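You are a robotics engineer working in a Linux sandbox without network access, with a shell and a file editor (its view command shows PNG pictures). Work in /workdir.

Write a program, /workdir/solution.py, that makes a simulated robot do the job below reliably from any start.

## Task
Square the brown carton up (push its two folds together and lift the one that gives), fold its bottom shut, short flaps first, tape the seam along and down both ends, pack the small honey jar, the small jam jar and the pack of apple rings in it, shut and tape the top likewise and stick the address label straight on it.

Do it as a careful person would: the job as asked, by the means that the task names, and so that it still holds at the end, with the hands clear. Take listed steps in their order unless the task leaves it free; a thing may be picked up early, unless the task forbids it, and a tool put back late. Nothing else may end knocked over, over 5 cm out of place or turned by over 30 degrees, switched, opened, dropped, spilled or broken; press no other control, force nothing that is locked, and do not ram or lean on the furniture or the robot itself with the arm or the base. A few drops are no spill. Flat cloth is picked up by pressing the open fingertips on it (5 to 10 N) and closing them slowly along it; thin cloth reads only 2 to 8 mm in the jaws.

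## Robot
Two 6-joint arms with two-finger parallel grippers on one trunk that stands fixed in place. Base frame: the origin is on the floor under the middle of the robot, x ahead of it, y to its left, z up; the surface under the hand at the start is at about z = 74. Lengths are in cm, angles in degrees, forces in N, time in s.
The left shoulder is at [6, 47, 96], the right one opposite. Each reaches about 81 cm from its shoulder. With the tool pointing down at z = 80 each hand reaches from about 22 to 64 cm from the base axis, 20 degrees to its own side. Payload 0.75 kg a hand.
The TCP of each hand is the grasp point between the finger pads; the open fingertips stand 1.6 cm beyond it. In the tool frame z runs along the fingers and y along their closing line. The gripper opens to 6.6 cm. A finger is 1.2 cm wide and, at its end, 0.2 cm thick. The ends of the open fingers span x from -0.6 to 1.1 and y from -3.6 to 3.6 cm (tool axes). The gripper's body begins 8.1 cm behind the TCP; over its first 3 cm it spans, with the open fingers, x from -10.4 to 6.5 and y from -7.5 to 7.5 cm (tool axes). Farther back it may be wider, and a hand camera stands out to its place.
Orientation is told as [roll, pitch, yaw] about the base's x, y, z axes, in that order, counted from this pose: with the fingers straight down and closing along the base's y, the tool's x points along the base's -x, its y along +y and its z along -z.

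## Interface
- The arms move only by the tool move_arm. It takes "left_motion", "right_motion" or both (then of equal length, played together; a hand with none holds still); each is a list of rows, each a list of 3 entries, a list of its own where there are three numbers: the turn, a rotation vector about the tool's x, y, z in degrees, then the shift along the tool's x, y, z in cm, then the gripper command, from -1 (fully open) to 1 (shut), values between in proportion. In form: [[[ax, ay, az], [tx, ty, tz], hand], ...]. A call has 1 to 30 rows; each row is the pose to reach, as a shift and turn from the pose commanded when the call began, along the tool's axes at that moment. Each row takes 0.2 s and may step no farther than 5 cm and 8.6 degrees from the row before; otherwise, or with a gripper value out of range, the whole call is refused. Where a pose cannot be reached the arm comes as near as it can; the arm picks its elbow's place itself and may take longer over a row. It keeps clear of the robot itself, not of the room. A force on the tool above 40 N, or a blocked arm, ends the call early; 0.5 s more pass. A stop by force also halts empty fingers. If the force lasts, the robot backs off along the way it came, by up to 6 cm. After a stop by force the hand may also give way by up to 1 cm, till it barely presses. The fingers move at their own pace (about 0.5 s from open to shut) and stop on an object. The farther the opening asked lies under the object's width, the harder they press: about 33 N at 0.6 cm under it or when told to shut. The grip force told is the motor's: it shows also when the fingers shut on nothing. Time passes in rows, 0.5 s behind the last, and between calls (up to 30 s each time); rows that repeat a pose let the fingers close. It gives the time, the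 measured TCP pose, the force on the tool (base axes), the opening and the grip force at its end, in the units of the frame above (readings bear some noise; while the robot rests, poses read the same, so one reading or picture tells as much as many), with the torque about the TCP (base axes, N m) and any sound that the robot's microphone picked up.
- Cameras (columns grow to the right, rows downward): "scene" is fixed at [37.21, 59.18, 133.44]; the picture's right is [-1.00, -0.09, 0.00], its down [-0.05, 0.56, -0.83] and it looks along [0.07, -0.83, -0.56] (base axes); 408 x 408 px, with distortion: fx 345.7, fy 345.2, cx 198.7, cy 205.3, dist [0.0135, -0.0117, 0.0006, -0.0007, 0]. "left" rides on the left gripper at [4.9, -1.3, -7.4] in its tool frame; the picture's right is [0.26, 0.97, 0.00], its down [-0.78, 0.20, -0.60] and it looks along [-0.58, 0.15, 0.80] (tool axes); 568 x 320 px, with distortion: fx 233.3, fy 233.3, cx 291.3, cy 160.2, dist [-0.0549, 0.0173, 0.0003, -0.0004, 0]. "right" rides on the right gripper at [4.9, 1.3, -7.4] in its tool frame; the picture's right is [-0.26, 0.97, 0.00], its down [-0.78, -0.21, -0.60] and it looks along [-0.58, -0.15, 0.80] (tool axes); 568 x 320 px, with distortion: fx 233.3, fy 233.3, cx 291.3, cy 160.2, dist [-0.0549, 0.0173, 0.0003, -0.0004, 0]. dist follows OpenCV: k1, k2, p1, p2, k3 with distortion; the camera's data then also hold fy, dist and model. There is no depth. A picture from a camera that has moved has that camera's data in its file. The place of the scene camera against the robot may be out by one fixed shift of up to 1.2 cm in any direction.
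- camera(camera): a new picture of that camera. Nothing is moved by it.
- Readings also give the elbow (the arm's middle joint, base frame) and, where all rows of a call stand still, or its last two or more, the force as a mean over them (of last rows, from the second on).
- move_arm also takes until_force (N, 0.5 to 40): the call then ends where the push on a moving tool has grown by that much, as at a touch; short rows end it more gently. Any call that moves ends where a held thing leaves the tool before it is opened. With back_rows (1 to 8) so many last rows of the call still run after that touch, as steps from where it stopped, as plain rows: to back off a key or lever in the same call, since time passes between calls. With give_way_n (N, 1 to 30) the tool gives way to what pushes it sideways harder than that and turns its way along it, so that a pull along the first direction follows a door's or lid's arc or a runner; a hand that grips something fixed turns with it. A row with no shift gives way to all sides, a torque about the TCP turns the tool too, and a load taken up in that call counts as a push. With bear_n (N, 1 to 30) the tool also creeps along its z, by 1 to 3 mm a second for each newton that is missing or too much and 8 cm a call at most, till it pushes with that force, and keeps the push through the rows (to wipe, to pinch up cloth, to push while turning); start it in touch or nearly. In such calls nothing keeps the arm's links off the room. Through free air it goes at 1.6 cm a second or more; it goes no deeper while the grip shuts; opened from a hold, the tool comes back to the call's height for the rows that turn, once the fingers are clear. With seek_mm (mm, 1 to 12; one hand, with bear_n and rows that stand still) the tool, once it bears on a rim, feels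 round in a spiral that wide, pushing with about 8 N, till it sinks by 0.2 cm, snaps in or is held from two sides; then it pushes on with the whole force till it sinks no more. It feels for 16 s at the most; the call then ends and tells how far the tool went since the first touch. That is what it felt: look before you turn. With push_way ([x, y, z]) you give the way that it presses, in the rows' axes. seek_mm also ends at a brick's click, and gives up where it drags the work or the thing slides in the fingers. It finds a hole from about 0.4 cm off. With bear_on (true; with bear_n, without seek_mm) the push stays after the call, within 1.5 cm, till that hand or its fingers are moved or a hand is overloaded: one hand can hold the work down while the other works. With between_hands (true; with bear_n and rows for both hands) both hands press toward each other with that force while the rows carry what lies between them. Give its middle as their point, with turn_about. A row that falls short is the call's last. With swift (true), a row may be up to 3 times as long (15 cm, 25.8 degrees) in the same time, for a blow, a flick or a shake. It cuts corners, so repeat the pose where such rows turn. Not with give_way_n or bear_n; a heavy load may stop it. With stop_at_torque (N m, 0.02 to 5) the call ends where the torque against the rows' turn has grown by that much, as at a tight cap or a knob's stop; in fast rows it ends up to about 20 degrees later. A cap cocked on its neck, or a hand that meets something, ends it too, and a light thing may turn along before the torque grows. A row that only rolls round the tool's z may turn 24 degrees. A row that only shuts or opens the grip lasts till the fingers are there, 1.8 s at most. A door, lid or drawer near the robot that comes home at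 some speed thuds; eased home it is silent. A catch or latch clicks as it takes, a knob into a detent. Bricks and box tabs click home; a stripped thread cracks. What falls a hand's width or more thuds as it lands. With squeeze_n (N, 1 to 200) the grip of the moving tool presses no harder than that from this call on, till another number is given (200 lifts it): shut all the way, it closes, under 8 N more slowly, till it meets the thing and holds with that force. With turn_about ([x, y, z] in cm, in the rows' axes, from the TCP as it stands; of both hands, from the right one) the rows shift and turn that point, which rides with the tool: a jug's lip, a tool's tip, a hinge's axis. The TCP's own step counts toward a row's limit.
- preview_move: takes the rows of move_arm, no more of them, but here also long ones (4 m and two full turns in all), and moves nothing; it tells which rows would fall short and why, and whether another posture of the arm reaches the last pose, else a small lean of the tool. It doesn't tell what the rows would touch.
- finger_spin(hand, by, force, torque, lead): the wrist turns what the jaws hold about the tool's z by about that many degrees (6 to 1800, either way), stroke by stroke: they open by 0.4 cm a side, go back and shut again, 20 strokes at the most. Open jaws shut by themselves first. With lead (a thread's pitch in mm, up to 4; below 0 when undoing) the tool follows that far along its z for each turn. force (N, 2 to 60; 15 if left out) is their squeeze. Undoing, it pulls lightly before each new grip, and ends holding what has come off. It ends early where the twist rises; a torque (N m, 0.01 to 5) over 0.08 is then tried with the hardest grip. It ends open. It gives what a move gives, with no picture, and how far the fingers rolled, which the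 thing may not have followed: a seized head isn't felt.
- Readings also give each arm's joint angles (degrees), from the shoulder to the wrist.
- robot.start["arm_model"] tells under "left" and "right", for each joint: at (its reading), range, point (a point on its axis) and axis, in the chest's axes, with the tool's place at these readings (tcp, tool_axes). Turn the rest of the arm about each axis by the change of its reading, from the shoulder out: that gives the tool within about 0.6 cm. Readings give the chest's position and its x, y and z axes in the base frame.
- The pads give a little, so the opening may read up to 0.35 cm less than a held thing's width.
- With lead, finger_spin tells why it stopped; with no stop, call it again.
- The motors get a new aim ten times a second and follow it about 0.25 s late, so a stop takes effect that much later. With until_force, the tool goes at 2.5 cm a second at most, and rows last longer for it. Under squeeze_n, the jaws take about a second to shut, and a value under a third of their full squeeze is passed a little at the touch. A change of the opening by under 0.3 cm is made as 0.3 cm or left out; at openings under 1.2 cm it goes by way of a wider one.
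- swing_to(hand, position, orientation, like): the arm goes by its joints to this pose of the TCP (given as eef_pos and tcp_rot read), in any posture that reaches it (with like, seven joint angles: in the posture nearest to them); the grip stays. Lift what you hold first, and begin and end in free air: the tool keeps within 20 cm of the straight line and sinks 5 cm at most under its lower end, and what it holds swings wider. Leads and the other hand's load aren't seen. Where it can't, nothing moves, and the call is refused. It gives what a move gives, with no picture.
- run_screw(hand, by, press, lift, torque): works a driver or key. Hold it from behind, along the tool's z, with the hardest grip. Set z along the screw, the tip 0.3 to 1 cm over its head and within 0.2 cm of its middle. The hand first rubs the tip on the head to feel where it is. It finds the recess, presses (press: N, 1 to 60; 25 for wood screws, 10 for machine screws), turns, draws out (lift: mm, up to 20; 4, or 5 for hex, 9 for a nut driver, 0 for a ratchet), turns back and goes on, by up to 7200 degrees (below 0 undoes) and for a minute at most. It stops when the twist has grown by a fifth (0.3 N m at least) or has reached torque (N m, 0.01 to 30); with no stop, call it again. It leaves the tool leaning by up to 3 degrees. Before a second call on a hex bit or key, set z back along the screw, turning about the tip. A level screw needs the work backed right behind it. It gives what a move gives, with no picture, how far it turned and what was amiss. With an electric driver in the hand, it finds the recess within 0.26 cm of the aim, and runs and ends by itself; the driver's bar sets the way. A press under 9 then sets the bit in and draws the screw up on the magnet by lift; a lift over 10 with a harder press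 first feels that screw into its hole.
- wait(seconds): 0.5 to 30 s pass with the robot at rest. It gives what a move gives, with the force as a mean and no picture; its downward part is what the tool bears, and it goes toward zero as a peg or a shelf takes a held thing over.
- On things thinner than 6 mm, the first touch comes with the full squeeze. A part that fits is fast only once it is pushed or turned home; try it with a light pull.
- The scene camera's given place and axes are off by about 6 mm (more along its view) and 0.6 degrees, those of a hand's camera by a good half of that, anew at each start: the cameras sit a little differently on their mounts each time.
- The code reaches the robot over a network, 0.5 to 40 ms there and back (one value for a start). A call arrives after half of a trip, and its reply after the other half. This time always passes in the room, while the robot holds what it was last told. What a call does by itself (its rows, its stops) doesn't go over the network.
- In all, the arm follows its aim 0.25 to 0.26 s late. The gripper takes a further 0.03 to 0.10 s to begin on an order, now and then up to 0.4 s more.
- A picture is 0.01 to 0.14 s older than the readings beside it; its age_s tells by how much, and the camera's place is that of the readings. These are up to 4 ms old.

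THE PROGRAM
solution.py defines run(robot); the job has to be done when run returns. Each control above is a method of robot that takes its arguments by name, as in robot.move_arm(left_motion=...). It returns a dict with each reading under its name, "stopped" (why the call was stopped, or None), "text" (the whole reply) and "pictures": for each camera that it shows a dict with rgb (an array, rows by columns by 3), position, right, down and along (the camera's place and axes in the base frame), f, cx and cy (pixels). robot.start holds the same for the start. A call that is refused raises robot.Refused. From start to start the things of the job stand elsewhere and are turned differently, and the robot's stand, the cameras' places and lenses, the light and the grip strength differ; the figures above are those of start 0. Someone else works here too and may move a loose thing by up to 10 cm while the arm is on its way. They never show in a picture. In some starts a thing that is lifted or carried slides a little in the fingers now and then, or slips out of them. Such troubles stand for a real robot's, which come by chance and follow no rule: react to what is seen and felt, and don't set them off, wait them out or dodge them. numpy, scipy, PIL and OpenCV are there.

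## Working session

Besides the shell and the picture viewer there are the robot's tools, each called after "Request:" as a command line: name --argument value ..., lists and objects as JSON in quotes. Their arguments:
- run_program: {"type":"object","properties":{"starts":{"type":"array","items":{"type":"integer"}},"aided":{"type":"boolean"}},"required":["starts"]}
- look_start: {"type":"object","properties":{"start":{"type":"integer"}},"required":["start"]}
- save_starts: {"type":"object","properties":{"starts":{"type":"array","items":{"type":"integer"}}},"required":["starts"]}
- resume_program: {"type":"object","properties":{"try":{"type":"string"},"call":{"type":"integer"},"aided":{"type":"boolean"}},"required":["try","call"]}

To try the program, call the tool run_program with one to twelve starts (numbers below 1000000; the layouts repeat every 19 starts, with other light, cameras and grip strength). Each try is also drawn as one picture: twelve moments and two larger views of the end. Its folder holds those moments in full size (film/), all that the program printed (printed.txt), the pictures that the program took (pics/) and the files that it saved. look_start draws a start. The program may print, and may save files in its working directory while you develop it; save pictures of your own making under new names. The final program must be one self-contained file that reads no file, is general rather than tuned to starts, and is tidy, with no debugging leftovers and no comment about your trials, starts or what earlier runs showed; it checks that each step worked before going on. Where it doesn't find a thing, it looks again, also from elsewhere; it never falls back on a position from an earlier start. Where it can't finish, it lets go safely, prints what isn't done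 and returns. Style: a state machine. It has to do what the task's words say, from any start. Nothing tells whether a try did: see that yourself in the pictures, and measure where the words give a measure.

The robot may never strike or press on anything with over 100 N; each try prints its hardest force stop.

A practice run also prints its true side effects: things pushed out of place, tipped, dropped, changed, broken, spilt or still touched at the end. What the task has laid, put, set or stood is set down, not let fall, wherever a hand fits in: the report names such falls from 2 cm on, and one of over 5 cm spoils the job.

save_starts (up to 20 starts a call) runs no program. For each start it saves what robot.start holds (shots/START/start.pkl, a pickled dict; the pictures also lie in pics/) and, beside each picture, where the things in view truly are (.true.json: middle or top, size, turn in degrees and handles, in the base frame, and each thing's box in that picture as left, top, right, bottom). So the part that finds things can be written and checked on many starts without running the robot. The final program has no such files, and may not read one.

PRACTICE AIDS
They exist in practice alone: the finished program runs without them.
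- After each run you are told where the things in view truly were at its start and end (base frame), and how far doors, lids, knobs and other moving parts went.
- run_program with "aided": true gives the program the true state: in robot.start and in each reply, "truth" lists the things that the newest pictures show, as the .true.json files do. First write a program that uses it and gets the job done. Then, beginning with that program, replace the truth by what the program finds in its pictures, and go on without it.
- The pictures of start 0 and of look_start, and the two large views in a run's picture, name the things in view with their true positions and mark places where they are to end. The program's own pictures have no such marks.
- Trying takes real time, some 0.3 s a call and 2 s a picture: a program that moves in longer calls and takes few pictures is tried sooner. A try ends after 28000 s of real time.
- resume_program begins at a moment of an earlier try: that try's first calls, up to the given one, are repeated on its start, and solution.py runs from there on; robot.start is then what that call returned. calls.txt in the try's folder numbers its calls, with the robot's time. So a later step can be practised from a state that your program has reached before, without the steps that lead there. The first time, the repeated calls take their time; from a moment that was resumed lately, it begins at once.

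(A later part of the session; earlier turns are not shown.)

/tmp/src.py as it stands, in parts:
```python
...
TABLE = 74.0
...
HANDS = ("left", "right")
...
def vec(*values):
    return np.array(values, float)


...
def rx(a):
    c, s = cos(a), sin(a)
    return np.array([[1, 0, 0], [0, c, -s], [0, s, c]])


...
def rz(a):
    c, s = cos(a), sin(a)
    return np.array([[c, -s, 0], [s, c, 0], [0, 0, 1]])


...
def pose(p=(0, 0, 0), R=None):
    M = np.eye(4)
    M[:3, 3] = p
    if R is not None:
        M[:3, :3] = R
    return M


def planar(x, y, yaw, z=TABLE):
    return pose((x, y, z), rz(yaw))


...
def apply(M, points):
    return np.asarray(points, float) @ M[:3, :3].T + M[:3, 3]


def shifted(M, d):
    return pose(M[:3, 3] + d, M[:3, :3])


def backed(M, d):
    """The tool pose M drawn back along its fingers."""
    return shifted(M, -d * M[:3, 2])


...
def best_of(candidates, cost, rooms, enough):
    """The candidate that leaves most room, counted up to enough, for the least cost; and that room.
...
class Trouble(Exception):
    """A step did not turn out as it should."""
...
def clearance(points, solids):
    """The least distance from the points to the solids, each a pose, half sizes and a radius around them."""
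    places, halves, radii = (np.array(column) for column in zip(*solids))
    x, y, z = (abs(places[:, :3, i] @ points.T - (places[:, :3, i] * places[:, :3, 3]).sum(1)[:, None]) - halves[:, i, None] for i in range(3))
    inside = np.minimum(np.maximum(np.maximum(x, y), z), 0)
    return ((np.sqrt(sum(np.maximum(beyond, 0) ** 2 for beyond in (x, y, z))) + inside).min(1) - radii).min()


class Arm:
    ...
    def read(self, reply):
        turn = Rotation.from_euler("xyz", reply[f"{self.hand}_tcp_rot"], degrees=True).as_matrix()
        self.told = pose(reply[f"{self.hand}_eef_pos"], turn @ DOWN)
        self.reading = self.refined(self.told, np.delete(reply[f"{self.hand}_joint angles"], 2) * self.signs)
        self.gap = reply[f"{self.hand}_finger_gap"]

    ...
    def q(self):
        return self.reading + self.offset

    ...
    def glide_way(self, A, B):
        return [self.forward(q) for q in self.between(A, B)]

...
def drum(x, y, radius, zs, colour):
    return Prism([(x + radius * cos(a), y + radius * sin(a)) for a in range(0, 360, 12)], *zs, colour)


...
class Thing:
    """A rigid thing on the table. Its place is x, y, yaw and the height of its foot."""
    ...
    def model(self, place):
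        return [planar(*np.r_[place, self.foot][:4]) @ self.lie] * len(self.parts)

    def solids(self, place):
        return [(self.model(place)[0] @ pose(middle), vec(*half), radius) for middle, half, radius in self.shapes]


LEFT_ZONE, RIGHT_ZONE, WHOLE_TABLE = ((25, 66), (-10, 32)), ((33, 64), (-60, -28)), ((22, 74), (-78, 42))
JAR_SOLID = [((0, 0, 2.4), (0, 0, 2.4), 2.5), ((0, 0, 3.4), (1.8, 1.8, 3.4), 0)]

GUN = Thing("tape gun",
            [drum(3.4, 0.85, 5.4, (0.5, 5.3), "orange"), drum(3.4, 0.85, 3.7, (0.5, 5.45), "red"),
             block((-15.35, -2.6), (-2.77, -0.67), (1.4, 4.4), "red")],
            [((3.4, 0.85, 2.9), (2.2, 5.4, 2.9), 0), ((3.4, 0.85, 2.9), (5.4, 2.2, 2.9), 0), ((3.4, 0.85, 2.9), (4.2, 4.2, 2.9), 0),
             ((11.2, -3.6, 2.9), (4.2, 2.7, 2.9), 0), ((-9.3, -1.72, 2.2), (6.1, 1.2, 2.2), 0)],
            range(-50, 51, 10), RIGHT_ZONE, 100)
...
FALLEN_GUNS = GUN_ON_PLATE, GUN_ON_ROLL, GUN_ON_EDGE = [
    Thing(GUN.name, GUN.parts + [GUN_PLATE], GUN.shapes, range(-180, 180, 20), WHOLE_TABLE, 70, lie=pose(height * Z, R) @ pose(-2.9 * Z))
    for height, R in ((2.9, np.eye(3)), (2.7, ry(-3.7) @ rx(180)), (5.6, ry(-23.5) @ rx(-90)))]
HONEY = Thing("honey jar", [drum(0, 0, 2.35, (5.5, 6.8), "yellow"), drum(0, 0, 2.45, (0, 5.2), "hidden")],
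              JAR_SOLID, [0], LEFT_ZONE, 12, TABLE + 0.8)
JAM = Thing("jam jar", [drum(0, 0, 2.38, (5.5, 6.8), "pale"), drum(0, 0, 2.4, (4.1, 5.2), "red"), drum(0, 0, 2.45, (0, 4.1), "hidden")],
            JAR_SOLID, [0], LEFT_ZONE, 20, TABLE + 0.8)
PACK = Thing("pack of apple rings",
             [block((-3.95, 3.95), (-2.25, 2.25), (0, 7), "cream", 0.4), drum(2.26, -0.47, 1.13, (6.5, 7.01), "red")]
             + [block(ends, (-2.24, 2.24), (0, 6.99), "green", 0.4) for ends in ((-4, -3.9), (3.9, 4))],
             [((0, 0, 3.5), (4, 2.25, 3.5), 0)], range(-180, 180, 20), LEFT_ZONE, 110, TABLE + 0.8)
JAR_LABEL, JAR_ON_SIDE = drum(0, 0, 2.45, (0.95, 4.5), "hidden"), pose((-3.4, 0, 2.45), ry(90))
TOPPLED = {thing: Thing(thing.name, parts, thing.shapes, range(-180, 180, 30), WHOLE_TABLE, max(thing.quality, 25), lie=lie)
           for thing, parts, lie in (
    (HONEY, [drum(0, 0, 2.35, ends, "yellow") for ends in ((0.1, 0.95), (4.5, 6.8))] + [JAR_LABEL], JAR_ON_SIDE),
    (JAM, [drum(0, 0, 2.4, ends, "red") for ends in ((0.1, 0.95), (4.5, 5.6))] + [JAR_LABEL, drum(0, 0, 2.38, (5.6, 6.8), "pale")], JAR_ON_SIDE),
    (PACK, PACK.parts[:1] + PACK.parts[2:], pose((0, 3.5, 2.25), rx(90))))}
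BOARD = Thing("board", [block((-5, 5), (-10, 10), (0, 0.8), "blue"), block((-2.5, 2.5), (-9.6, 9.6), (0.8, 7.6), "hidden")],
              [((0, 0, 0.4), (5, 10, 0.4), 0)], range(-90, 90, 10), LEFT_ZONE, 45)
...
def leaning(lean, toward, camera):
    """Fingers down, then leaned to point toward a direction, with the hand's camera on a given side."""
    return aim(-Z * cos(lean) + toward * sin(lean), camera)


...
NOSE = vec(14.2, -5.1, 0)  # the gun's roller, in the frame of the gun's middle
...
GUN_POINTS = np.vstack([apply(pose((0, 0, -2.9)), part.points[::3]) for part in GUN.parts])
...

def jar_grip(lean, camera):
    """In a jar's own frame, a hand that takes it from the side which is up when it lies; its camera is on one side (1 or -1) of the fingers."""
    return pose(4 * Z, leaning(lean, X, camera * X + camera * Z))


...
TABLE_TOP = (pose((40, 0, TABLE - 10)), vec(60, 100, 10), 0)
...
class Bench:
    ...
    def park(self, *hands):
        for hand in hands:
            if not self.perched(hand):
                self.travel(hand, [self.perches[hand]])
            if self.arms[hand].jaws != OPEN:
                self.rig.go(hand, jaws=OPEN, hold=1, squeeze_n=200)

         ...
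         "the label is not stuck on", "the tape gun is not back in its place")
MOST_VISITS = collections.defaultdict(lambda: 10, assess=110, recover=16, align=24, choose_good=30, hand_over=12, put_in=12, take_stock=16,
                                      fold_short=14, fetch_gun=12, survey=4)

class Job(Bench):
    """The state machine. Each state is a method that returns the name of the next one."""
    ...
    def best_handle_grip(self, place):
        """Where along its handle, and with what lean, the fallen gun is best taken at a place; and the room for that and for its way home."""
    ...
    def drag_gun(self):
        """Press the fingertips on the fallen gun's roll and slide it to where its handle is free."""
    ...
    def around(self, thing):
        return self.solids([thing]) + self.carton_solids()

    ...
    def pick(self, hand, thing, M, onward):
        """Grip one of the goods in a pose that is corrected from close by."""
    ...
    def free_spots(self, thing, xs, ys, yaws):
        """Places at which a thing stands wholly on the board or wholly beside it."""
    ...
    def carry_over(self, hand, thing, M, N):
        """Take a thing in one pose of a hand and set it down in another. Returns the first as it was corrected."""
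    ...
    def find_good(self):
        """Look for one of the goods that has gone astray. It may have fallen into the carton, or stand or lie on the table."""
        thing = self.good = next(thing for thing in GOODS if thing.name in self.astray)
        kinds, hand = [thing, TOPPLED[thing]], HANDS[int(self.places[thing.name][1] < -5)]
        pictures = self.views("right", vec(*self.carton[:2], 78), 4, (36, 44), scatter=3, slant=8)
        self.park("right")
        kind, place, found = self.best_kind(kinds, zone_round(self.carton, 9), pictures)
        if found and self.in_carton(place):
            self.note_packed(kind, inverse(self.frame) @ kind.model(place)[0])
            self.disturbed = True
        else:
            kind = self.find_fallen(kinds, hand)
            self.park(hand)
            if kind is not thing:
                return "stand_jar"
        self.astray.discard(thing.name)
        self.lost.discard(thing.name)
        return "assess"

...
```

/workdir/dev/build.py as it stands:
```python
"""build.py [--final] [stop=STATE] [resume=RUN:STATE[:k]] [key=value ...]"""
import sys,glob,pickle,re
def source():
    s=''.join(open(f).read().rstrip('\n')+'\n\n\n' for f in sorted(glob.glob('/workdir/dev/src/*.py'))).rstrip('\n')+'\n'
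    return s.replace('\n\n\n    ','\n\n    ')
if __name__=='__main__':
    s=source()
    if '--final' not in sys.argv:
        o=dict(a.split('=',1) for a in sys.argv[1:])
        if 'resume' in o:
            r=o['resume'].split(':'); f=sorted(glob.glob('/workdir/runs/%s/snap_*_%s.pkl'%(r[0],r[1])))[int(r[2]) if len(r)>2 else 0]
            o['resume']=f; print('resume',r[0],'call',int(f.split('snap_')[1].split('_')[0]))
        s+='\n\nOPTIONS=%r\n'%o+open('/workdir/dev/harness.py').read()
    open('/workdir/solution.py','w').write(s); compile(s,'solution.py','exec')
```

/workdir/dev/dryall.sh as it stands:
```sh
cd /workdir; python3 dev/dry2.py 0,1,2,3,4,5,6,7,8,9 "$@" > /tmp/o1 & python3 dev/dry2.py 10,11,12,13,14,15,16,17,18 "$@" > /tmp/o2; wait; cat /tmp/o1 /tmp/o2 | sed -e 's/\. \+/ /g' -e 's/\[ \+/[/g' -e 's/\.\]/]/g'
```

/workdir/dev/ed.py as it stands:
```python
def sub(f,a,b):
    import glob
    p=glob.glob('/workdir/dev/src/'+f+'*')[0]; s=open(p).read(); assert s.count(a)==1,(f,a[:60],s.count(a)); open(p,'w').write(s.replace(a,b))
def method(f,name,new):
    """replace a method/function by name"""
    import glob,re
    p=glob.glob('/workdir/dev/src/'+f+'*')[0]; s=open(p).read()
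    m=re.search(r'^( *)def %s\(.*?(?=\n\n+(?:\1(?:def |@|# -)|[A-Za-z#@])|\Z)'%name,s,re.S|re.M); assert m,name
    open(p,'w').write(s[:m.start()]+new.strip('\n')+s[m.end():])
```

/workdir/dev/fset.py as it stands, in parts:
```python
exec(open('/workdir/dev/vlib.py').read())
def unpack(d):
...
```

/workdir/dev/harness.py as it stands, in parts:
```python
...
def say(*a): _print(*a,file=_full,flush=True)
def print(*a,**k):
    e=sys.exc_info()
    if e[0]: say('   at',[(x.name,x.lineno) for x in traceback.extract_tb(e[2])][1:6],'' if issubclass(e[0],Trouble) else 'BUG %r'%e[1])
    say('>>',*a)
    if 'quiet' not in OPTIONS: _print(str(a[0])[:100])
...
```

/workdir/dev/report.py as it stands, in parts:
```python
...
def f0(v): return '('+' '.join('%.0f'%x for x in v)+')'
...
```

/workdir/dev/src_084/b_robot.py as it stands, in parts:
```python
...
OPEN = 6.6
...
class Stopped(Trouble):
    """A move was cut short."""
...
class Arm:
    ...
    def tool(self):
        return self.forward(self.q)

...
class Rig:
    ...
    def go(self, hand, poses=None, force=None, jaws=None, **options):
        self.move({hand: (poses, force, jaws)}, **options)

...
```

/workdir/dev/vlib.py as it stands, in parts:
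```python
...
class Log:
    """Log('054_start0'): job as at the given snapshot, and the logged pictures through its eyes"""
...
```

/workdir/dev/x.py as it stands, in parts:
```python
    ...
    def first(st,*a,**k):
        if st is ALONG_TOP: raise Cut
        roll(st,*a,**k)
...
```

```bash
cd /workdir; cat > /tmp/e1.py <<'EOF'
exec(open('/workdir/dev/ed.py').read())
method('g','stand_jar','''
    def jar_picks(self, lying, leans):
        """The best few ways to take the jar that lies at a pose: the hand, its pose in the jar's frame, and the room."""
        solids, picks = self.around(self.good) + [TABLE_TOP], []
        for hand, lean, camera in itertools.product(HANDS, leans, (1, -1)):
            grips = [jar_grip(lean, camera, roll) for roll in (0, -15, 15)]
            H, room = best_of(grips, lambda H: abs(H[1, 2]), lambda H: [self.room(hand, [lying @ H, backed(lying @ H, 6), shifted(lying @ H, 9 * Z)], solids)], 1)
            picks += [(hand, H, room + 0.6)] * (room > -0.6)
        return sorted(picks, key=lambda pick: -pick[2])[:4]

    def jar_move(self, lying, picks, ends):
        """Of some picks and some poses for the jar to end in, the pair with most room, if that will do."""
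        solids = self.around(self.good) + [TABLE_TOP]

        def rooms(option):
            (hand, H, room), end = option
            yield room
            yield self.room(hand, [end @ H, backed(end @ H, 7), shifted(end @ H, 9 * Z)], solids) + 0.6
            yield self.room(hand, self.arms[hand].glide_way(shifted(lying @ H, 9 * Z), shifted(end @ H, 9 * Z)), solids)

        option, room = best_of(itertools.product(picks, ends), lambda option: np.linalg.norm(option[1][:2, 3] - (lying[:2, 3] + (36, 0)) / 2) / 30, rooms, 1)
        return option if room > 0 else None

    def stand_jar(self):
        """Take a jar that lies on its side and stand it on a free spot. One that is hemmed in is first laid in the open."""
        jar, toppled = self.good, TOPPLED[self.good]
        if jar is PACK:
            raise Trouble("the pack of apple rings lies on its face, too wide for the jaws")
        spots = self.free_spots(jar, np.arange(30, 58, 3), np.arange(-50, 25, 3), [0])
        upright = [planar(*spot) @ pose(R=rz(yaw)) for spot, room in spots if room > 1 for yaw in range(0, 360, 30)]

        def standing_up(lying):
            return self.jar_move(lying, self.jar_picks(lying, (45, 55, 63)), upright)

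        lying = toppled.model(self.places[jar.name])[0]
        move = standing_up(lying)
        if move is None:
            picks, clear = self.jar_picks(lying, range(60, 136, 15)), sorted((-room, *spot) for spot, room in spots if room > 3 and spot[3] == TABLE)
            moves = (self.jar_move(lying, picks, toppled.model((x, y, yaw))[:1]) for _, x, y, *_ in clear[:30] for yaw in range(0, 360, 45))
            move = next((move for move in moves if move and standing_up(move[1])), None)
        if move is None:
            raise Trouble(f"there is no room to stand the {jar.name} up")
        (hand, H, _), end = move
        self.carry_over(hand, toppled, lying @ H, end @ H)
        self.places[jar.name] = np.r_[end[:2, 3], 0, TABLE]
        self.park(hand)
        return "find_good"
''')
sub('e','''def jar_grip(lean, camera):''','''def jar_grip(lean, camera, roll):''')
sub('e','''    return pose(4 * Z, leaning(lean, X, camera * X + camera * Z))''','''    return pose(4 * Z, rz(roll) @ leaning(lean, X, camera * X + camera * Z))''')
sub('d','''TOPPLED = {thing: Thing(thing.name, parts, thing.shapes, range(-180, 180, 30), WHOLE_TABLE, max(thing.quality, 25), lie=lie)
           for thing, parts, lie in (
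    (HONEY, [drum(0, 0, 2.35, ends, "yellow") for ends in ((0.1, 0.95), (4.5, 6.8))] + [JAR_LABEL], JAR_ON_SIDE),
    (JAM, [drum(0, 0, 2.4, ends, "red") for ends in ((0.1, 0.95), (4.5, 5.6))] + [JAR_LABEL, drum(0, 0, 2.38, (5.6, 6.8), "pale")], JAR_ON_SIDE),
    (PACK, PACK.parts[:1] + PACK.parts[2:], pose((0, 3.5, 2.25), rx(90))))}
''','''TOPPLED = {
    HONEY: HONEY.toppled([drum(0, 0, 2.35, ends, "yellow") for ends in ((0.1, 0.95), (4.5, 6.8))] + [JAR_LABEL], JAR_ON_SIDE),
    JAM: JAM.toppled([drum(0, 0, 2.4, ends, "red") for ends in ((0.1, 0.95), (4.5, 5.6))] + [JAR_LABEL, drum(0, 0, 2.38, (5.6, 6.8), "pale")], JAR_ON_SIDE),
    PACK: PACK.toppled(PACK.parts[:1] + PACK.parts[2:], pose((0, 3.5, 2.25), rx(90)))}
''')
sub('d','''        return [(self.model(place)[0] @ pose(middle), vec(*half), radius) for middle, half, radius in self.shapes]
''','''        return [(self.model(place)[0] @ pose(middle), vec(*half), radius) for middle, half, radius in self.shapes]

    def toppled(self, parts, lie):
        """The same thing as it looks when it has fallen over."""
        return Thing(self.name, parts, self.shapes, range(-180, 180, 30), WHOLE_TABLE, max(self.quality, 25), lie=lie)
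''')
EOF
python3 /tmp/e1.py; python3 dev/build.py quiet=1 >/dev/null; cat > /tmp/t2.py <<'EOF'
exec(open('/workdir/dev/vlib.py').read())
g=Log('084_start304','take_stock',-1); j=g.job; rng=np.random.default_rng(int(sys.argv[1]))
class Stop(Exception): pass
def co(hand,thing,M,N): raise Stop('%s lean %.0f>%.0f N %s'%(hand,np.degrees(np.arccos(-M[2,2])),np.degrees(np.arccos(-N[2,2])),N[:3,3].round()))
j.carry_over=co; j.good=HONEY; j.places=dict(g.snap['job']['places'],**{JAM.name:vec(39.3,12.2,0,74.7),PACK.name:vec(31.8,11.4,-83,74.7)}); n=0
T=time.time()
for i in range(40):
    p=vec(rng.uniform(27,52),rng.uniform(-8,22),rng.uniform(-180,180),74) if i or sys.argv[1]!='0' else vec(27.9,-3.4,-128,74)
    pts=apply(TOPPLED[HONEY].model(p)[0],np.vstack([q.points for q in TOPPLED[HONEY].parts]))
    c=clearance(pts,j.around(HONEY))
    if c<0: continue
    j.places[HONEY.name]=p; t=time.time()
    try: j.stand_jar()
    except Exception as e: print(p.round(),'%.1f'%c,repr(e),'%.1fs'%(time.time()-t),flush=True)
    if time.time()-T>50: break
EOF
(timeout 100 python3 /tmp/t2.py 0 > /tmp/o0 2>&1 & timeout 100 python3 /tmp/t2.py 1 > /tmp/o1 2>&1; wait); cat /tmp/o0 /tmp/o1
```

```text
[  28.   -3. -128.   74.] 4.1 TypeError("can't multiply sequence by non-int of type 'numpy.bool'") 0.0s
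[  43.    0. -165.   74.] 2.3 TypeError("can't multiply sequence by non-int of type 'numpy.bool'") 0.0s
[48. -7. 83. 74.] 2.1 TypeError("can't multiply sequence by non-int of type 'numpy.bool'") 0.0s
[  34.    5. -170.   74.] 0.3 TypeError("can't multiply sequence by non-int of type 'numpy.bool'") 0.0s
[ 42.   4. 179.  74.] 1.8 TypeError("can't multiply sequence by non-int of type 'numpy.bool'") 0.0s
[  44.    4. -131.   74.] 0.7 TypeError("can't multiply sequence by non-int of type 'numpy.bool'") 0.0s
[ 42.   2. -39.  74.] 1.8 TypeError("can't multiply sequence by non-int of type 'numpy.bool'") 0.0s
[49. -1. 44. 74.] 5.8 TypeError("can't multiply sequence by non-int of type 'numpy.bool'") 0.0s
[  47.   -1. -161.   74.] 4.7 TypeError("can't multiply sequence by non-int of type 'numpy.bool'") 0.0s
[  37.   -2. -147.   74.] 0.0 TypeError("can't multiply sequence by non-int of type 'numpy.bool'") 0.0s
[42.  1. 62. 74.] 2.7 TypeError("can't multiply sequence by non-int of type 'numpy.bool'") 0.0s
[ 32.  20. -49.  74.] 0.1 TypeError("can't multiply sequence by non-int of type 'numpy.bool'") 0.0s
[38. 21. -0. 74.] 1.2 TypeError("can't multiply sequence by non-int of type 'numpy.bool'") 0.0s
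[50. -5. 82. 74.] 5.1 TypeError("can't multiply sequence by non-int of type 'numpy.bool'") 0.0s
[  50.   21. -175.   74.] 0.8 TypeError("can't multiply sequence by non-int of type 'numpy.bool'") 0.0s
[ 49.  21. 165.  74.] 1.1 TypeError("can't multiply sequence by non-int of type 'numpy.bool'") 0.0s
[ 31.  21. 140.  74.] 1.1 TypeError("can't multiply sequence by non-int of type 'numpy.bool'") 0.0s
[ 51.   1. -28.  74.] 3.6 TypeError("can't multiply sequence by non-int of type 'numpy.bool'") 0.0s
[48.  4. 18. 74.] 1.5 TypeError("can't multiply sequence by non-int of type 'numpy.bool'") 0.0s
[32. -0. 90. 74.] 3.0 TypeError("can't multiply sequence by non-int of type 'numpy.bool'") 0.0s
[ 42.  -0. 122.  74.] 2.6 TypeError("can't multiply sequence by non-int of type 'numpy.bool'") 0.0s
[ 47.  -2. 109.  74.] 4.5 TypeError("can't multiply sequence by non-int of type 'numpy.bool'") 0.0s
[51. -3. -6. 74.] 6.5 TypeError("can't multiply sequence by non-int of type 'numpy.bool'") 0.0s
[49.  5. 32. 74.] 1.2 TypeError("can't multiply sequence by non-int of type 'numpy.bool'") 0.0s
[ 48.  -6. 117.  74.] 3.2 TypeError("can't multiply sequence by non-int of type 'numpy.bool'") 0.0s
[ 44.  -3. -37.  74.] 2.7 TypeError("can't multiply sequence by non-int of type 'numpy.bool'") 0.0s
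[ 27.  -0. -28.  74.] 4.7 TypeError("can't multiply sequence by non-int of type 'numpy.bool'") 0.0s
[ 52.  -1. -88.  74.] 3.5 TypeError("can't multiply sequence by non-int of type 'numpy.bool'") 0.0s
[29. -0. 95. 74.] 3.1 TypeError("can't multiply sequence by non-int of type 'numpy.bool'") 0.0s
[ 44.  -4. -45.  74.] 2.2 TypeError("can't multiply sequence by non-int of type 'numpy.bool'") 0.0s
```

```bash
cd /workdir; python3 - <<'EOF'
exec(open('/workdir/dev/ed.py').read())
sub('g','''            picks += [(hand, H, room + 0.6)] * (room > -0.6)
''','''            if room > -0.6:
                picks.append((hand, H, room + 0.6))
''')
EOF
python3 dev/build.py quiet=1 >/dev/null; (timeout 100 python3 /tmp/t2.py 0 > /tmp/o0 2>&1 & timeout 100 python3 /tmp/t2.py 1 > /tmp/o1 2>&1; wait); cat /tmp/o0 /tmp/o1
```

```text
[  28.   -3. -128.   74.] 4.1 Trouble('the left hand does not reach [57. -8. 85.]') 0.1s
[  43.    0. -165.   74.] 2.3 Trouble('the left hand does not reach [58. -8. 85.]') 0.1s
[48. -7. 83. 74.] 2.1 Stop('left lean 47>45 N [45. -5. 78.]') 0.1s
[  34.    5. -170.   74.] 0.3 Trouble('there is no room to stand the honey jar up') 0.2s
[ 42.   4. 179.  74.] 1.8 Stop('left lean 35>55 N [36.  1. 78.]') 0.1s
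[  44.    4. -131.   74.] 0.7 Trouble('the left hand does not reach [58. -8. 85.]') 0.3s
[ 42.   2. -39.  74.] 1.8 Trouble('the left hand does not reach [58. -8. 85.]') 0.1s
[49. -1. 44. 74.] 5.8 Stop('right lean 15>15 N [ 57. -31.  76.]') 0.2s
[  47.   -1. -161.   74.] 4.7 Trouble('the left hand does not reach [58. -8. 85.]') 0.1s
[  37.   -2. -147.   74.] 0.0 Trouble('the left hand does not reach [58. -8. 85.]') 0.1s
[42.  1. 62. 74.] 2.7 Stop('left lean 35>55 N [42. -2. 78.]') 0.2s
[ 32.  20. -49.  74.] 0.1 Trouble('the left hand does not reach [57. -8. 85.]') 0.1s
[38. 21. -0. 74.] 1.2 Stop('left lean 45>45 N [45. 16. 79.]') 0.2s
[50. -5. 82. 74.] 5.1 Stop('left lean 47>45 N [42. -2. 78.]') 0.1s
[  50.   21. -175.   74.] 0.8 Stop('left lean 45>45 N [45. 16. 79.]') 0.1s
[ 49.  21. 165.  74.] 1.1 Stop('left lean 45>45 N [45. 16. 79.]') 0.1s
[ 31.  21. 140.  74.] 1.1 Stop('left lean 47>45 N [36.  1. 78.]') 0.1s
[ 51.   1. -28.  74.] 3.6 Trouble('the left hand does not reach [57. -8. 85.]') 0.1s
[48.  4. 18. 74.] 1.5 Trouble('the left hand does not reach [57. -7. 85.]') 0.1s
[32. -0. 90. 74.] 3.0 Stop('left lean 38>55 N [36.  1. 78.]') 0.1s
[ 42.  -0. 122.  74.] 2.6 Stop('left lean 31>63 N [45. -2. 78.]') 0.1s
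[ 47.  -2. 109.  74.] 4.5 Stop('left lean 35>55 N [45.  1. 78.]') 0.1s
[51. -3. -6. 74.] 6.5 Trouble('the left hand does not reach [57. -8. 85.]') 0.1s
[49.  5. 32. 74.] 1.2 Trouble('the left hand does not reach [57. -7. 85.]') 0.1s
[ 48.  -6. 117.  74.] 3.2 Stop('left lean 38>55 N [45. -5. 78.]') 0.1s
[ 44.  -3. -37.  74.] 2.7 Trouble('the left hand does not reach [57. -8. 85.]') 0.1s
[ 27.  -0. -28.  74.] 4.7 Trouble('the left hand does not reach [58. -8. 85.]') 0.1s
[ 52.  -1. -88.  74.] 3.5 Stop('right lean 35>55 N [54.  1. 78.]') 0.2s
[29. -0. 95. 74.] 3.1 Stop('left lean 31>63 N [36.  1. 78.]') 0.1s
[ 44.  -4. -45.  74.] 2.2 Trouble('the left hand does not reach [57. -8. 85.]') 0.1s
```

```bash
cd /workdir; python3 - <<'EOF'
exec(open('/workdir/dev/ed.py').read())
sub('g','''            yield room
            yield self.room(hand, [end @ H, backed(end @ H, 7), shifted(end @ H, 9 * Z)], solids) + 0.6
            yield self.room(hand, self.arms[hand].glide_way(shifted(lying @ H, 9 * Z), shifted(end @ H, 9 * Z)), solids)
''','''            yield room
            room = self.room(hand, [end @ H, backed(end @ H, 7), shifted(end @ H, 9 * Z)], solids) + 0.6
            yield room
            if room > 0:
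                yield self.room(hand, self.arms[hand].glide_way(shifted(lying @ H, 9 * Z), shifted(end @ H, 9 * Z)), solids)
''')
EOF
grep -n "def between" -A14 dev/src/b_robot.py; grep -n "def posture" -A16 dev/src/b_robot.py; python3 dev/build.py quiet=1 >/dev/null; (timeout 100 python3 /tmp/t2.py 0 > /tmp/o0 2>&1 & timeout 100 python3 /tmp/t2.py 1 > /tmp/o1 2>&1; wait); cat /tmp/o0 /tmp/o1
```

```text
163:    def between(self, A, B, near=None):
164-        """Evenly spaced joint angles from pose A to pose B, in those wrist postures that lie closest together."""
165-        a, b = self.solve(A, near), self.solve(B)
166-        pairs = itertools.product([a, self.flipped(a)] if near is None else [a], [b, self.flipped(b)])
167-        a, b = min(pairs, key=lambda pair: abs(pair[1] - pair[0]).sum() - 50 * sum(min(self.margin(q), 0) for q in pair))
168-        a, b = self.reach(A, a), self.reach(B, b)
169-        return np.linspace(a, b, int(abs(b - a).max() / 10) + 3)
170-
171-    def glide_way(self, A, B):
172-        return [self.forward(q) for q in self.between(A, B)]
173-
174-    def body(self, q, gap=OPEN):
175-        """Points on the hand and along the forearm."""
176-        M, joints, _ = self.chain(q)
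177-        fore = np.linspace(joints[3], joints[2], 6)
152:    def posture(self, way):
153-        """The joint angles at the start of a way from which all of it is best followed."""
154-        first = self.solve(way[0])
155-        poses = [blend(A, B, s) for A, B in zip(way, way[1:]) for s in np.linspace(0, 1, int(distance(A, B)[1] / 25) + 3)[1:]]
156-        options = []
157-        for start in (first, self.flipped(first)):
158-            joints = list(itertools.accumulate(poses, lambda q, M: self.solve(M, q), initial=start))
159-            least = min(self.margin(np.r_[0, 0, 90, q[3:]]) for q in joints)
160-            options.append((100 * min(least, 5) + 10 * min(least, 30) - abs(start - self.q).sum(), start))
161-        return self.reach(way[0], max(options, key=lambda option: option[0])[1])
162-
163-    def between(self, A, B, near=None):
164-        """Evenly spaced joint angles from pose A to pose B, in those wrist postures that lie closest together."""
165-        a, b = self.solve(A, near), self.solve(B)
166-        pairs = itertools.product([a, self.flipped(a)] if near is None else [a], [b, self.flipped(b)])
167-        a, b = min(pairs, key=lambda pair: abs(pair[1] - pair[0]).sum() - 50 * sum(min(self.margin(q), 0) for q in pair))
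168-        a, b = self.reach(A, a), self.reach(B, b)
[  28.   -3. -128.   74.] 4.1 Stop('left lean 15>15 N [46. 22. 76.]') 0.6s
[  43.    0. -165.   74.] 2.3 Stop('left lean 0>0 N [46. 22. 76.]') 0.7s
[48. -7. 83. 74.] 2.1 Stop('left lean 47>45 N [45. -5. 78.]') 0.1s
[  34.    5. -170.   74.] 0.3 Trouble('there is no room to stand the honey jar up') 0.2s
[ 42.   4. 179.  74.] 1.8 Stop('left lean 35>55 N [36.  1. 78.]') 0.1s
[  44.    4. -131.   74.] 0.7 Stop('left lean 0>0 N [46. 22. 76.]') 0.9s
[ 42.   2. -39.  74.] 1.8 Stop('left lean 47>47 N [46. 22. 76.]') 0.7s
[49. -1. 44. 74.] 5.8 Stop('right lean 15>15 N [ 57. -31.  76.]') 0.1s
[  47.   -1. -161.   74.] 4.7 Stop('left lean 21>21 N [48.  1. 76.]') 0.2s
[  37.   -2. -147.   74.] 0.0 Trouble('there is no room to stand the honey jar up') 0.4s
[42.  1. 62. 74.] 2.7 Stop('left lean 35>55 N [42. -2. 78.]') 0.1s
[ 32.  20. -49.  74.] 0.1 Stop('left lean 45>45 N [46. 22. 76.]') 0.9s
[38. 21. -0. 74.] 1.2 Stop('left lean 45>45 N [45. 16. 79.]') 0.2s
[50. -5. 82. 74.] 5.1 Stop('left lean 47>45 N [42. -2. 78.]') 0.1s
[  50.   21. -175.   74.] 0.8 Stop('left lean 45>45 N [45. 16. 79.]') 0.1s
[ 49.  21. 165.  74.] 1.1 Stop('left lean 45>45 N [45. 16. 79.]') 0.1s
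[ 31.  21. 140.  74.] 1.1 Stop('left lean 47>45 N [36.  1. 78.]') 0.1s
[ 51.   1. -28.  74.] 3.6 Stop('left lean 45>45 N [46. 22. 76.]') 0.8s
[48.  4. 18. 74.] 1.5 Stop('left lean 47>47 N [46. 22. 76.]') 0.7s
[32. -0. 90. 74.] 3.0 Stop('left lean 38>55 N [36.  1. 78.]') 0.1s
[ 42.  -0. 122.  74.] 2.6 Stop('left lean 31>63 N [45. -2. 78.]') 0.1s
[ 47.  -2. 109.  74.] 4.5 Stop('left lean 35>55 N [45.  1. 78.]') 0.1s
[51. -3. -6. 74.] 6.5 Stop('left lean 33>33 N [46. 22. 76.]') 0.7s
[49.  5. 32. 74.] 1.2 Stop('left lean 47>47 N [46. 22. 76.]') 0.8s
[ 48.  -6. 117.  74.] 3.2 Stop('left lean 38>55 N [45. -5. 78.]') 0.1s
[ 44.  -3. -37.  74.] 2.7 Stop('left lean 33>33 N [46. 22. 76.]') 0.4s
[ 27.  -0. -28.  74.] 4.7 Stop('left lean 0>0 N [46. 22. 76.]') 0.4s
[ 52.  -1. -88.  74.] 3.5 Stop('left lean 30>30 N [46. 22. 76.]') 1.0s
[29. -0. 95. 74.] 3.1 Stop('left lean 31>63 N [36.  1. 78.]') 0.1s
[ 44.  -4. -45.  74.] 2.2 Stop('left lean 33>33 N [46. 22. 76.]') 0.3s
```

```bash
cd /workdir; cat > /tmp/t4.py <<'EOF'
exec(open('/workdir/dev/vlib.py').read())
g=Log('084_start316','fetch_gun',-1); j=g.job; rng=np.random.default_rng(0)
print(j.places, j.carton, j.gun_home)
class Stop(Exception): pass
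def tr(hand,way): raise Stop('lean %.0f from %s to %s'%(np.degrees(np.arccos(-way[1][2,2])),way[1][:3,3].round(),way[-1][:3,3].round()))
j.travel=tr
T=time.time()
for i in range(80):
    p=vec(rng.uniform(25,68),rng.uniform(-66,-5),rng.uniform(-180,180),74) if i else vec(64.5,-35.8,125,74)
    j.gun_kind=FALLEN_GUNS[i%2==1]
    G=j.gun_kind.model(p)[0]
    if clearance(apply(G,np.vstack([GUN_POINTS,NOSE])+2.9*Z),j.around(GUN))<-0.5 and i: continue
    j.places[GUN.name]=p; t=time.time()
    o,room=j.best_handle_grip(p)
    if room>-0.3: print(p.round(),'direct',o,'%.1f'%room); continue
    try: j.drag_gun()
    except Exception as e: print(p.round(),i%2,'%.1f'%room,repr(e),'%.1fs'%(time.time()-t),flush=True)
    if time.time()-T>60: break
EOF
timeout 120 python3 /tmp/t4.py
```

```text
{'tape gun': array([ 64.19, -35.9 , 125.3 ,  73.97]), 'label feeder': array([ 56.54,   9.16, -86.81,  73.88]), 'board': array([38.1 , 14.02, 61.17, 73.68]), 'pack of apple rings': array([44.72, 10.4 , 60.18, 74.64]), 'honey jar': array([31.75, 17.54, -1.03, 74.46]), 'jam jar': array([38.23, 13.98, -0.09, 74.69])} [ 39.15 -16.84 -50.24  90.74  89.63  55.43  91.02  55.04  90.43] [ 45.13 -49.24  -0.2   74.06]
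[ 64. -36. 125.  74.] 0 -1.4 Stop('lean 0 from [ 62. -34.  81.] to [ 54. -34.  81.]') 0.1s
[  52.  -50. -165.   74.] direct (-10.5, -15) 2.5
[  38.  -40. -170.   74.] direct (-10.5, 0) 2.5
[ 51. -43. 179.  74.] direct (-9, 0) 2.5
[  55.  -42. -131.   74.] direct (-10.5, -15) 2.5
[ 51. -45. -39.  74.] direct (-10.5, 0) 1.2
[ 39. -57. -18.  74.] direct (-10.5, 0) 2.5
[  42.  -54. -147.   74.] direct (-10.5, 0) 2.5
[ 50. -48.  62.  74.] direct (-10.5, 0) 2.5
[ 30. -28. 154.  74.] direct (-13.5, 45) 2.0
[ 60. -37. -96.  74.] direct (-10.5, -15) 2.5
[ 48. -39. 155.  74.] direct (-10.5, 0) 2.5
[ 40. -40. 168.  74.] direct (-10.5, 0) 2.5
[ 49. -50. -93.  74.] direct (-10.5, 0) 2.5
[ 60. -32. -76.  74.] direct (-10.5, -15) 1.2
[ 60. -41. 119.  74.] direct (-9, -15) 1.5
[ 53. -49.  73.  74.] direct (-10.5, 0) 2.5
[ 66. -58. 131.  74.] direct (-9, -30) 0.7
[ 38. -50. 131.  74.] direct (-10.5, 0) 2.5
[ 63. -16.  60.  74.] direct (-13.5, 45) 2.4
[  54.  -22. -120.   74.] 0 -1.0 Stop('lean 40 from [ 53. -27.  81.] to [ 57. -39.  81.]') 0.2s
[ 50. -54.   9.  74.] direct (-10.5, 0) 2.5
[ 48. -61. 173.  74.] direct (-10.5, 0) 2.5
[ 28. -36.  88.  74.] direct (-10.5, 0) 2.5
[  33.  -42. -157.   74.] direct (-10.5, 0) 2.5
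[ 56. -61. -38.  74.] direct (-10.5, 0) 2.5
[  52.  -36. -121.   74.] direct (-9, -30) 1.7
[ 54. -47.  76.  74.] direct (-10.5, 0) 2.5
```

```bash
cd /workdir; bash dev/dryall.sh 2>&1 | tail -30
```

```text
0 align [51 -18 -72] 1.9 [20, 4] | turn_over [39 -17 -130] | hand_over h[36 1 51] | hand_over j[34 1 21] | hand_over p[30 -0 90] n=377
1 align [42 -20 -48] 1.6 [15, 8] | turn_over [41 -18 -130] | hand_over j[34 4 -138] | hand_over p[34 4 -170] n=362
2 align [44 -24 -48] 1.8 [25, 4] | turn_over [37 -26 -120] | hand_over h[40 2 171] n=351
3 align [50 -12 -66] 1.3 [15, 12] | turn_over [39 -17 -125] | hand_over h[32 1 11] | hand_over j[34 1 116] | hand_over p[34 2 -70] n=376
4 clear_gun [roomr -1.1@1644] | align [42 -20 -48] 1.6 [20, 8] | stand_up [39 -16 -50] 2.0 | turn_over [36 -22 -135] | hand_over h[34 1 31] | hand_over j[34 1 46] | hand_over p[34 2 -30] n=387
5 align [44 -24 -48] 1.8 [25, 4] | turn_over [40 -18 -125] | hand_over h[32 1 166] | hand_over j[34 1 -104] | hand_over p[34 2 110] n=378
6 align [50 -14 -72] 1.8 [15, 8] | turn_over [39 -19 -125] | hand_over h[36 1 172] | hand_over j[34 1 157] | hand_over p[32 2 -10] n=376
7 align [42 -23 -48] 1.8 [20, 4] | turn_over [40 -19 -125] | hand_over h[36 1 16] | hand_over j[34 1 46] | hand_over p[31 -0 -10] n=376
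8 align [44 -17 -48] 1.3 [15, 12] | turn_over [39 -21 -125] | hand_over h[31 1 40] | hand_over j[31 -0 130] | hand_over p[31 1 110] n=380
9 align [42 -26 -48] 1.4 [25, 4] | turn_over [42 -25 -110] | hand_over h[40 2 -12] n=352
10 clear_gun [easr -10.8@1645, roomr -1.1@1642] | align [51 -17 -72] 1.9 [20, 4] | turn_over [39 -17 -140] | hand_over h[36 1 67] | hand_over j[34 1 157] | hand_over p[32 2 150] n=385
11 clear_gun [roomr -1.2@1644] | align [46 -11 -90] 1.8 [20, 8] | turn_over [38 -17 -125] | hand_over h[32 1 151] | hand_over j[34 1 -104] | hand_over p[34 2 110] n=385
12 align [44 -23 -48] 1.7 [20, 4] | turn_over [38 -17 -125] | hand_over h[32 1 -14] | hand_over j[34 1 91] | hand_over p[34 2 -70] n=375
13 clear_gun [roomr -1.2@1642] | align [50 -18 -72] 1.9 [20, 4] | turn_over [39 -17 -125] | hand_over h[32 1 -30] | hand_over j[34 1 75] | hand_over p[34 2 110] n=383
14 align [42 -18 -48] 1.4 [20, 4] | turn_over [39 -18 -125] | hand_over h[32 1 167] | hand_over j[34 1 -103] | hand_over p[34 2 -30] n=373
15 align [44 -14 -48] 1.1 [20, 0] | turn_over [36 -18 -125] | hand_over h[32 1 -34] | hand_over j[34 1 71] | hand_over p[34 2 110] n=376
16 clear_gun [roomr -1.2@1642] | align [42 -28 -48] 0.9 [25, 4] | stand_up [38 -20 -46] 2.0 | turn_over [41 -22 -135] | hand_over h[43 -0 -101] | hand_over p[34 1 -90] n=375
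17 align [44 -24 -48] 1.8 [25, 4] | turn_over [37 -18 -125] | hand_over h[32 1 126] | hand_over j[34 1 -114] | hand_over p[34 2 -70] n=376
18 align [51 -12 -72] 1.4 [20, 8] | turn_over [39 -17 -125] | hand_over h[32 1 166] | hand_over j[34 1 -104] | hand_over p[34 2 110] n=375
```

```bash
cd /workdir; python3 - <<'EOF'
import pickle
plan={304:'',316:'',309:'B:honey',311:'A:honey',29:'C:honey',307:'G',310:'G',312:'A:jam',313:'B:jam',314:'C:jam',303:'A:pack',17:'M:jam'}
tab={}
for s,p in plan.items():
    st=pickle.load(open('runs/084_start%d/start.pkl'%s,'rb')); tab[tuple(round(x) for x in list(st['left_eef_pos'])+list(st['right_eef_pos']))]=p
print(len(tab))
open('dev/x_inject.py','w').write('PLAN=%r\n'%tab+'''
def experiment(job,px):
    key=np.r_[px.start['left_eef_pos'],px.start['right_eef_pos']]; plan=PLAN[min(PLAN,key=lambda k:np.linalg.norm(key-k))]; say('PLAN',plan); todo=[plan]
    glide=job.rig.glide
    def drop(hand):
        todo[0]=''; say('DROP',plan,f0(job.arms[hand].tool[:3,3])); job.rig.go(hand,jaws=OPEN,hold=4,squeeze_n=200); job.rig.go(hand,jaws=0,hold=4); raise Stopped('injected drop')
    def g(hand,M,*a,**k):
        p=todo[0]; arm=job.arms[hand]
        if p=='G' and px.state=='take_gun':
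            bh=Job.best_handle_grip; first=[]
            def b(self,place):
                if not first: first.append(place[:2].copy())
                o,r=bh(self,place); return o,(r if np.linalg.norm(place[:2]-first[0])>7 else -1)
            Job.best_handle_grip=b
            drop(hand)
        if len(p)>1 and hand in job.holds and job.holds[hand].what.startswith(p[2:]):
            if p[0]=='A' and px.state=='put_in': drop(hand)
            if p[0]=='B' and px.state=='put_in': glide(hand,M,*a,**k); job.rig.go(hand,shifted(M,-6*Z)); drop(hand)
            if p[0]=='M' and px.state=='put_in' or p[0]=='C' and px.state in('hand_over','put_in'):
                way=arm.glide_way(arm.goal,M); glide(hand,way[len(way)//2]); drop(hand)
        return glide(hand,M,*a,**k)
    job.rig.glide=g
    return 'survey'
''')
EOF
grep -n "def glide" -A8 dev/src/b_robot.py; grep -n "class Stopped" -B3 -A3 dev/src/*.py; cat dev/report.py | head -80; python3 dev/build.py quiet=1 fine=2 stop=take_label minutes=72 exp=dev/x_inject.py; cp -r dev/src dev/src_085
```

```text
12
171:    def glide_way(self, A, B):
172-        return [self.forward(q) for q in self.between(A, B)]
173-
174-    def body(self, q, gap=OPEN):
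175-        """Points on the hand and along the forearm."""
176-        M, joints, _ = self.chain(q)
177-        fore = np.linspace(joints[3], joints[2], 6)
178-        return np.vstack([apply(M, hand_points(gap)), fore - 3.5 * Z, fore + 3 * Y, fore - 3 * Y])
179-
--
247:    def glide(self, hand, M, **options):
248-        """Carry something to a pose so that the joints turn evenly. Rows cannot pass the straight wrist, a swing can."""
249-        arm = self.arms[hand]
250-        joints = arm.between(arm.goal, M, arm.q)
251-        straight = [i for i, q in enumerate(joints[:-1]) if abs(q[4]) < 14]
252-        if straight:
253-            self.go(hand, [arm.forward(q) for q in joints[:max(straight[0], 1)]], turn=8, **options)
254-            joints = joints[straight[-1] + 1:]
255-            self.swing(hand, joints[0])
dev/src/b_robot.py-9-    """A step did not turn out as it should."""
dev/src/b_robot.py-10-
dev/src/b_robot.py-11-
dev/src/b_robot.py:12:class Stopped(Trouble):
dev/src/b_robot.py-13-    """A move was cut short."""
dev/src/b_robot.py-14-
dev/src/b_robot.py-15-
TRUE={'tape gun':'red tape gun','honey jar':'small honey jar','jam jar':'small jam jar','pack of apple rings':'pack of apple rings','board':'farm goods board','label feeder':'address label'}
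def tb(tr): return L.box_truth(type('T',(),dict(truth=list(tr.values()) if isinstance(tr,dict) else tr)))
def f1(v): return '('+' '.join('%.1f'%x for x in v)+')'
def f0(v): return '('+' '.join('%.0f'%x for x in v)+')'
def true_box(job,tr):
    """true carton in my frame: B, corner, flaps dict"""
    tr=list(tr.values()) if isinstance(tr,dict) else tr
    B,th=tb(tr)
    if B is None: return None,th,{}
    return job.dev_T@B,th,{t['name'][13:-5]:t['now'] for t in tr if t['name'].endswith('flap')}
def true_standing(job,tr,yaw):
    B,th,fl=true_box(job,tr)
    if B is None: return None
    up=B[2,1]>0; u=B[:3,0]*np.sign(cos(heading(B[:3,0])-yaw)); w=np.cross(Z,u); side='top' if up else 'bottom'
    names=[{(2,1):'back',(2,-1):'front',(0,1):'right',(0,-1):'left'}[(int(abs(d@B[:3,:3]).argmax()),int(np.sign((d@B[:3,:3])[abs(d@B[:3,:3]).argmax()])))] for d in(w,u,-w,-u)]
    return np.r_[B[:2,3],heading(u),B[2,3]+4.8,th if up else 180-th,[fl.get(n+' '+side,np.nan) for n in names]],np.degrees(np.arccos(min(abs(B[2,1]),1)))
def restore(job,snap):
    vars(job).update(snap['job']); vars(job.eyes).update(snap['eyes'])
    if 'visits' in snap: job.visits.update(snap['visits']); job.good=next((t for t in GOODS if t.name==snap['good']),None); job.holds={h:Hold(*v[:3]) for h,v in snap['holds'].items()}
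    else: job.carton=job.before=job.flat if job.box is None else job.box
    for h,a in job.arms.items(): vars(a).update(snap['arms'][h])
def box_line(job,tr):
    if job.lying:
        B,th,_=true_box(job,tr)
        if B is None: return ''
        c=B[:3,3]-B[:3,0]*(7*cos(th)-7); t=vec(c[0],c[1],heading(B[:3,0]),th); e=job.carton-t
        return ' true%s%s'%(f1(t),' ERR%s'%f1(e) if np.any(abs(e)>(.5,.5,1.5,3)) else '')
    t=true_standing(job,tr,job.carton[2])
    if t is None: return ''
    t,tilt=t; e=job.carton-t
    return ' true%s%s%s%s'%(f1(t[:3]),f0(t[4:]),' TILT%.0f'%tilt if tilt>3 else '',' ERR%s%s'%(f1(e[:4]),f0(e[4:])) if np.any(abs(e)>(.5,.5,1.5,.6,3,12,12,12,12)) else '')
def thing_err(job,n,t):
    p=job.places[n]; return vec(*(p[:2]-apply(job.dev_T,t['centre'])[:2]),0 if 'jar' in n else wrap(p[2]-t['yaw']-heading(job.dev_T[:,0]),180))
def report(job,px,state,new,t):
    s='%d %.0fm %s>%s'%(px.n,t/60,state,new)
    if px.seen and job.carton is not None:
        if state=='survey':
            B,_=tb(px.seen); job.dev_T=planar(*job.carton[:3])@inverse(planar(B[0,3],B[1,3],heading(B[:3,0]))); s+=' off%s'%f1(job.carton[:3]-(B[0,3],B[1,3],heading(B[:3,0])))
        if state=='take_stock':
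            for n in job.places:
                if TRUE[n] in px.seen:
                    e=thing_err(job,n,px.seen[TRUE[n]])
                    if abs(e*(1,1,.2)).max()>.5: s+=' ERR %s%s'%(n.split()[0],f1(e))
        if state=='check_label' and 'address label' in px.fresh:
            t=px.fresh['address label']; s+=' label%s yaw%.1f'%(f1(apply(inverse(job.frame@LABEL_SPOT)@job.dev_T,t['centre'])),wrap(t['yaw']+heading(job.dev_T[:,0])-job.carton[2]+90,180))
    if state=='assess' and job.lost: s+=' LOST '+','.join(n.split()[0] for n in job.lost)
    if state=='tape': s+=' '+px.heard; px.heard=''
    if state in('check_tape','check_label') and job.pictures:
        cv2.imwrite('tape_%d.png'%px.n,np.hstack([unrolled(p,job.frame,9) for p in job.pictures]))
        if state=='check_tape': s+=' '+f0(100*job.tape_seen())
    say(s+''.join(px.notes)); px.notes.clear()
def hook_job(job,px):
    """prints the error of each carton measurement"""
    px.notes=[]; f=type(job).find_carton
    def g(self,*a,**k):
        try: return f(self,*a,**k)
        finally:
            if px.seen and hasattr(job,'dev_T'):
                try: px.notes.append(box_line(job,px.fresh))
                except Exception as e: px.notes.append(repr(e))
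    type(job).find_carton=g
    rr=type(job).roll
    def roll(self,stages,*a,**k):
        if 'fine' not in OPTIONS or px.state!='tape' or stages is AWAY: return rr(self,stages,*a,**k)
        for i,x in enumerate(stages):
            n=len(self.rig.heard); rr(self,[x],*a,**(k if i==len(stages)-1 else {})); trace(self,px,x,self.rig.heard[n:])
    type(job).roll=roll
    ff=type(job).fit_carton
    def h(self,guess):
        r=ff(self,guess)
        if sys._getframe(1).f_code.co_name=='confirm_carton':
            fo,op=r[2].sum(0); d=(r[0]-self.carton)[:4]
            if fo<.65*op or op<60 or abs(d/(1,1,4,6)).max()>.7: px.notes.append(' cf%d/%d%s'%(fo,op,f1(d)))
        return r
    type(job).fit_carton=h
def unrolled(p,F,k=12):
    s,w=np.meshgrid(np.arange(-20,20,1/k),np.arange(8,-8,-1/k)); u=np.clip(s,-10.35,10.35); z=.35-(abs(s)-abs(u))
    px,seen=p.project(apply(F,np.stack([u,w,z],-1))); im=p.sample(p.rgb,px)[...,::-1]*seen[...,None]
    eye=apply(inverse(F),p.pose[:3,3]); im[(s>10.35)&(eye[0]<12)|(s<-10.35)&(eye[0]>-12)]=0
    im=np.clip(255*(im/255)**.8,0,255).astype('uint8')
```

```bash
cd /workdir; tail -5 solution.py; grep -n "^OPTIONS" solution.py; ls dev/x_inject.py dev/src_085; ls runs | tail -3; sed -n 80,120p dev/report.py
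```

```text
            try: report(job,px,state,new,time.time()-t0)
            except Exception: traceback.print_exc(file=_full)
            state=new
    except Exception as e: print('CRASH',px.n,state,repr(e)[:90])
    finally: dump()
2369:OPTIONS={'quiet': '1', 'fine': '2', 'stop': 'take_label', 'minutes': '72', 'exp': 'dev/x_inject.py'}
dev/x_inject.py

dev/src_085:
a_geometry.py
b_robot.py
c_vision.py
d_things.py
e_poses.py
f_bench.py
g_job.py
084_start313
084_start314
084_start316
    im=np.clip(255*(im/255)**.8,0,255).astype('uint8')
    for c in range(10):
        for sg in(1,-1): x=int((sg*(10.35+c)+20)*k); im[:(14 if c%5==0 else 6),x]=255
    im[8*k,::8]=255
    return im
def gun_err(job,px):
    t=px.seen['red tape gun']; M=job.arms['right'].tool; G=M@job.gun_held
    return 'centre%s handle%s'%(f1(apply(inverse(G)@job.dev_T,t['centre'])),f1(apply(inverse(G)@job.dev_T,t['handles'][0])))

def trace(job,px,x,heard):
    try:
        F=job.frame; tr={t['name']:t for t in px.camera(camera='scene')['truth']}
        if 'red tape gun' not in tr: tr.update({t['name']:t for t in px.camera(camera='right')['truth']})
        G=inverse(F)@job.arms['right'].tool@job.gun_held; t=heading((np.column_stack([-Z,X,-Y]).T@G[:3,:3])[:,0])
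        s='     g%s is%s t%.0f F%s gap%.2f'%(f1(x),f1(apply(G,NOSE)),t,f0(F[:3,:3].T@px.last['right_force']),job.arms['right'].gap)
        c=true_standing(job,tr,job.carton[2])
        if c is not None and 'red tape gun' in tr:
            c,tilt=c; T=inverse(planar(*c[:4]))@job.dev_T; g=tr['red tape gun']; o,h=apply(T,g['centre']),apply(T,g['handles'][0])
            d=unit(o-h); n=unit(-Y+d*d[1]); e=np.cross(n,d); a=np.degrees(np.arctan2(1.7,9.44)); gx,gy=d*cos(a)-e*sin(a),e*cos(a)+d*sin(a)
            s+=' TRUE%s t%.0f box%s%s'%(f1(o+gx*NOSE[0]+gy*NOSE[1]),np.degrees(np.arctan2(gx[0],-gx[2])),f1(np.r_[apply(inverse(F),c[[0,1,3]]),c[2]-job.carton[2]]),' TILT%.1f'%tilt if tilt>1 else '')
        say(s,''.join(w[0] for w in heard))
    except Exception as e: say('     trace',repr(e))
```

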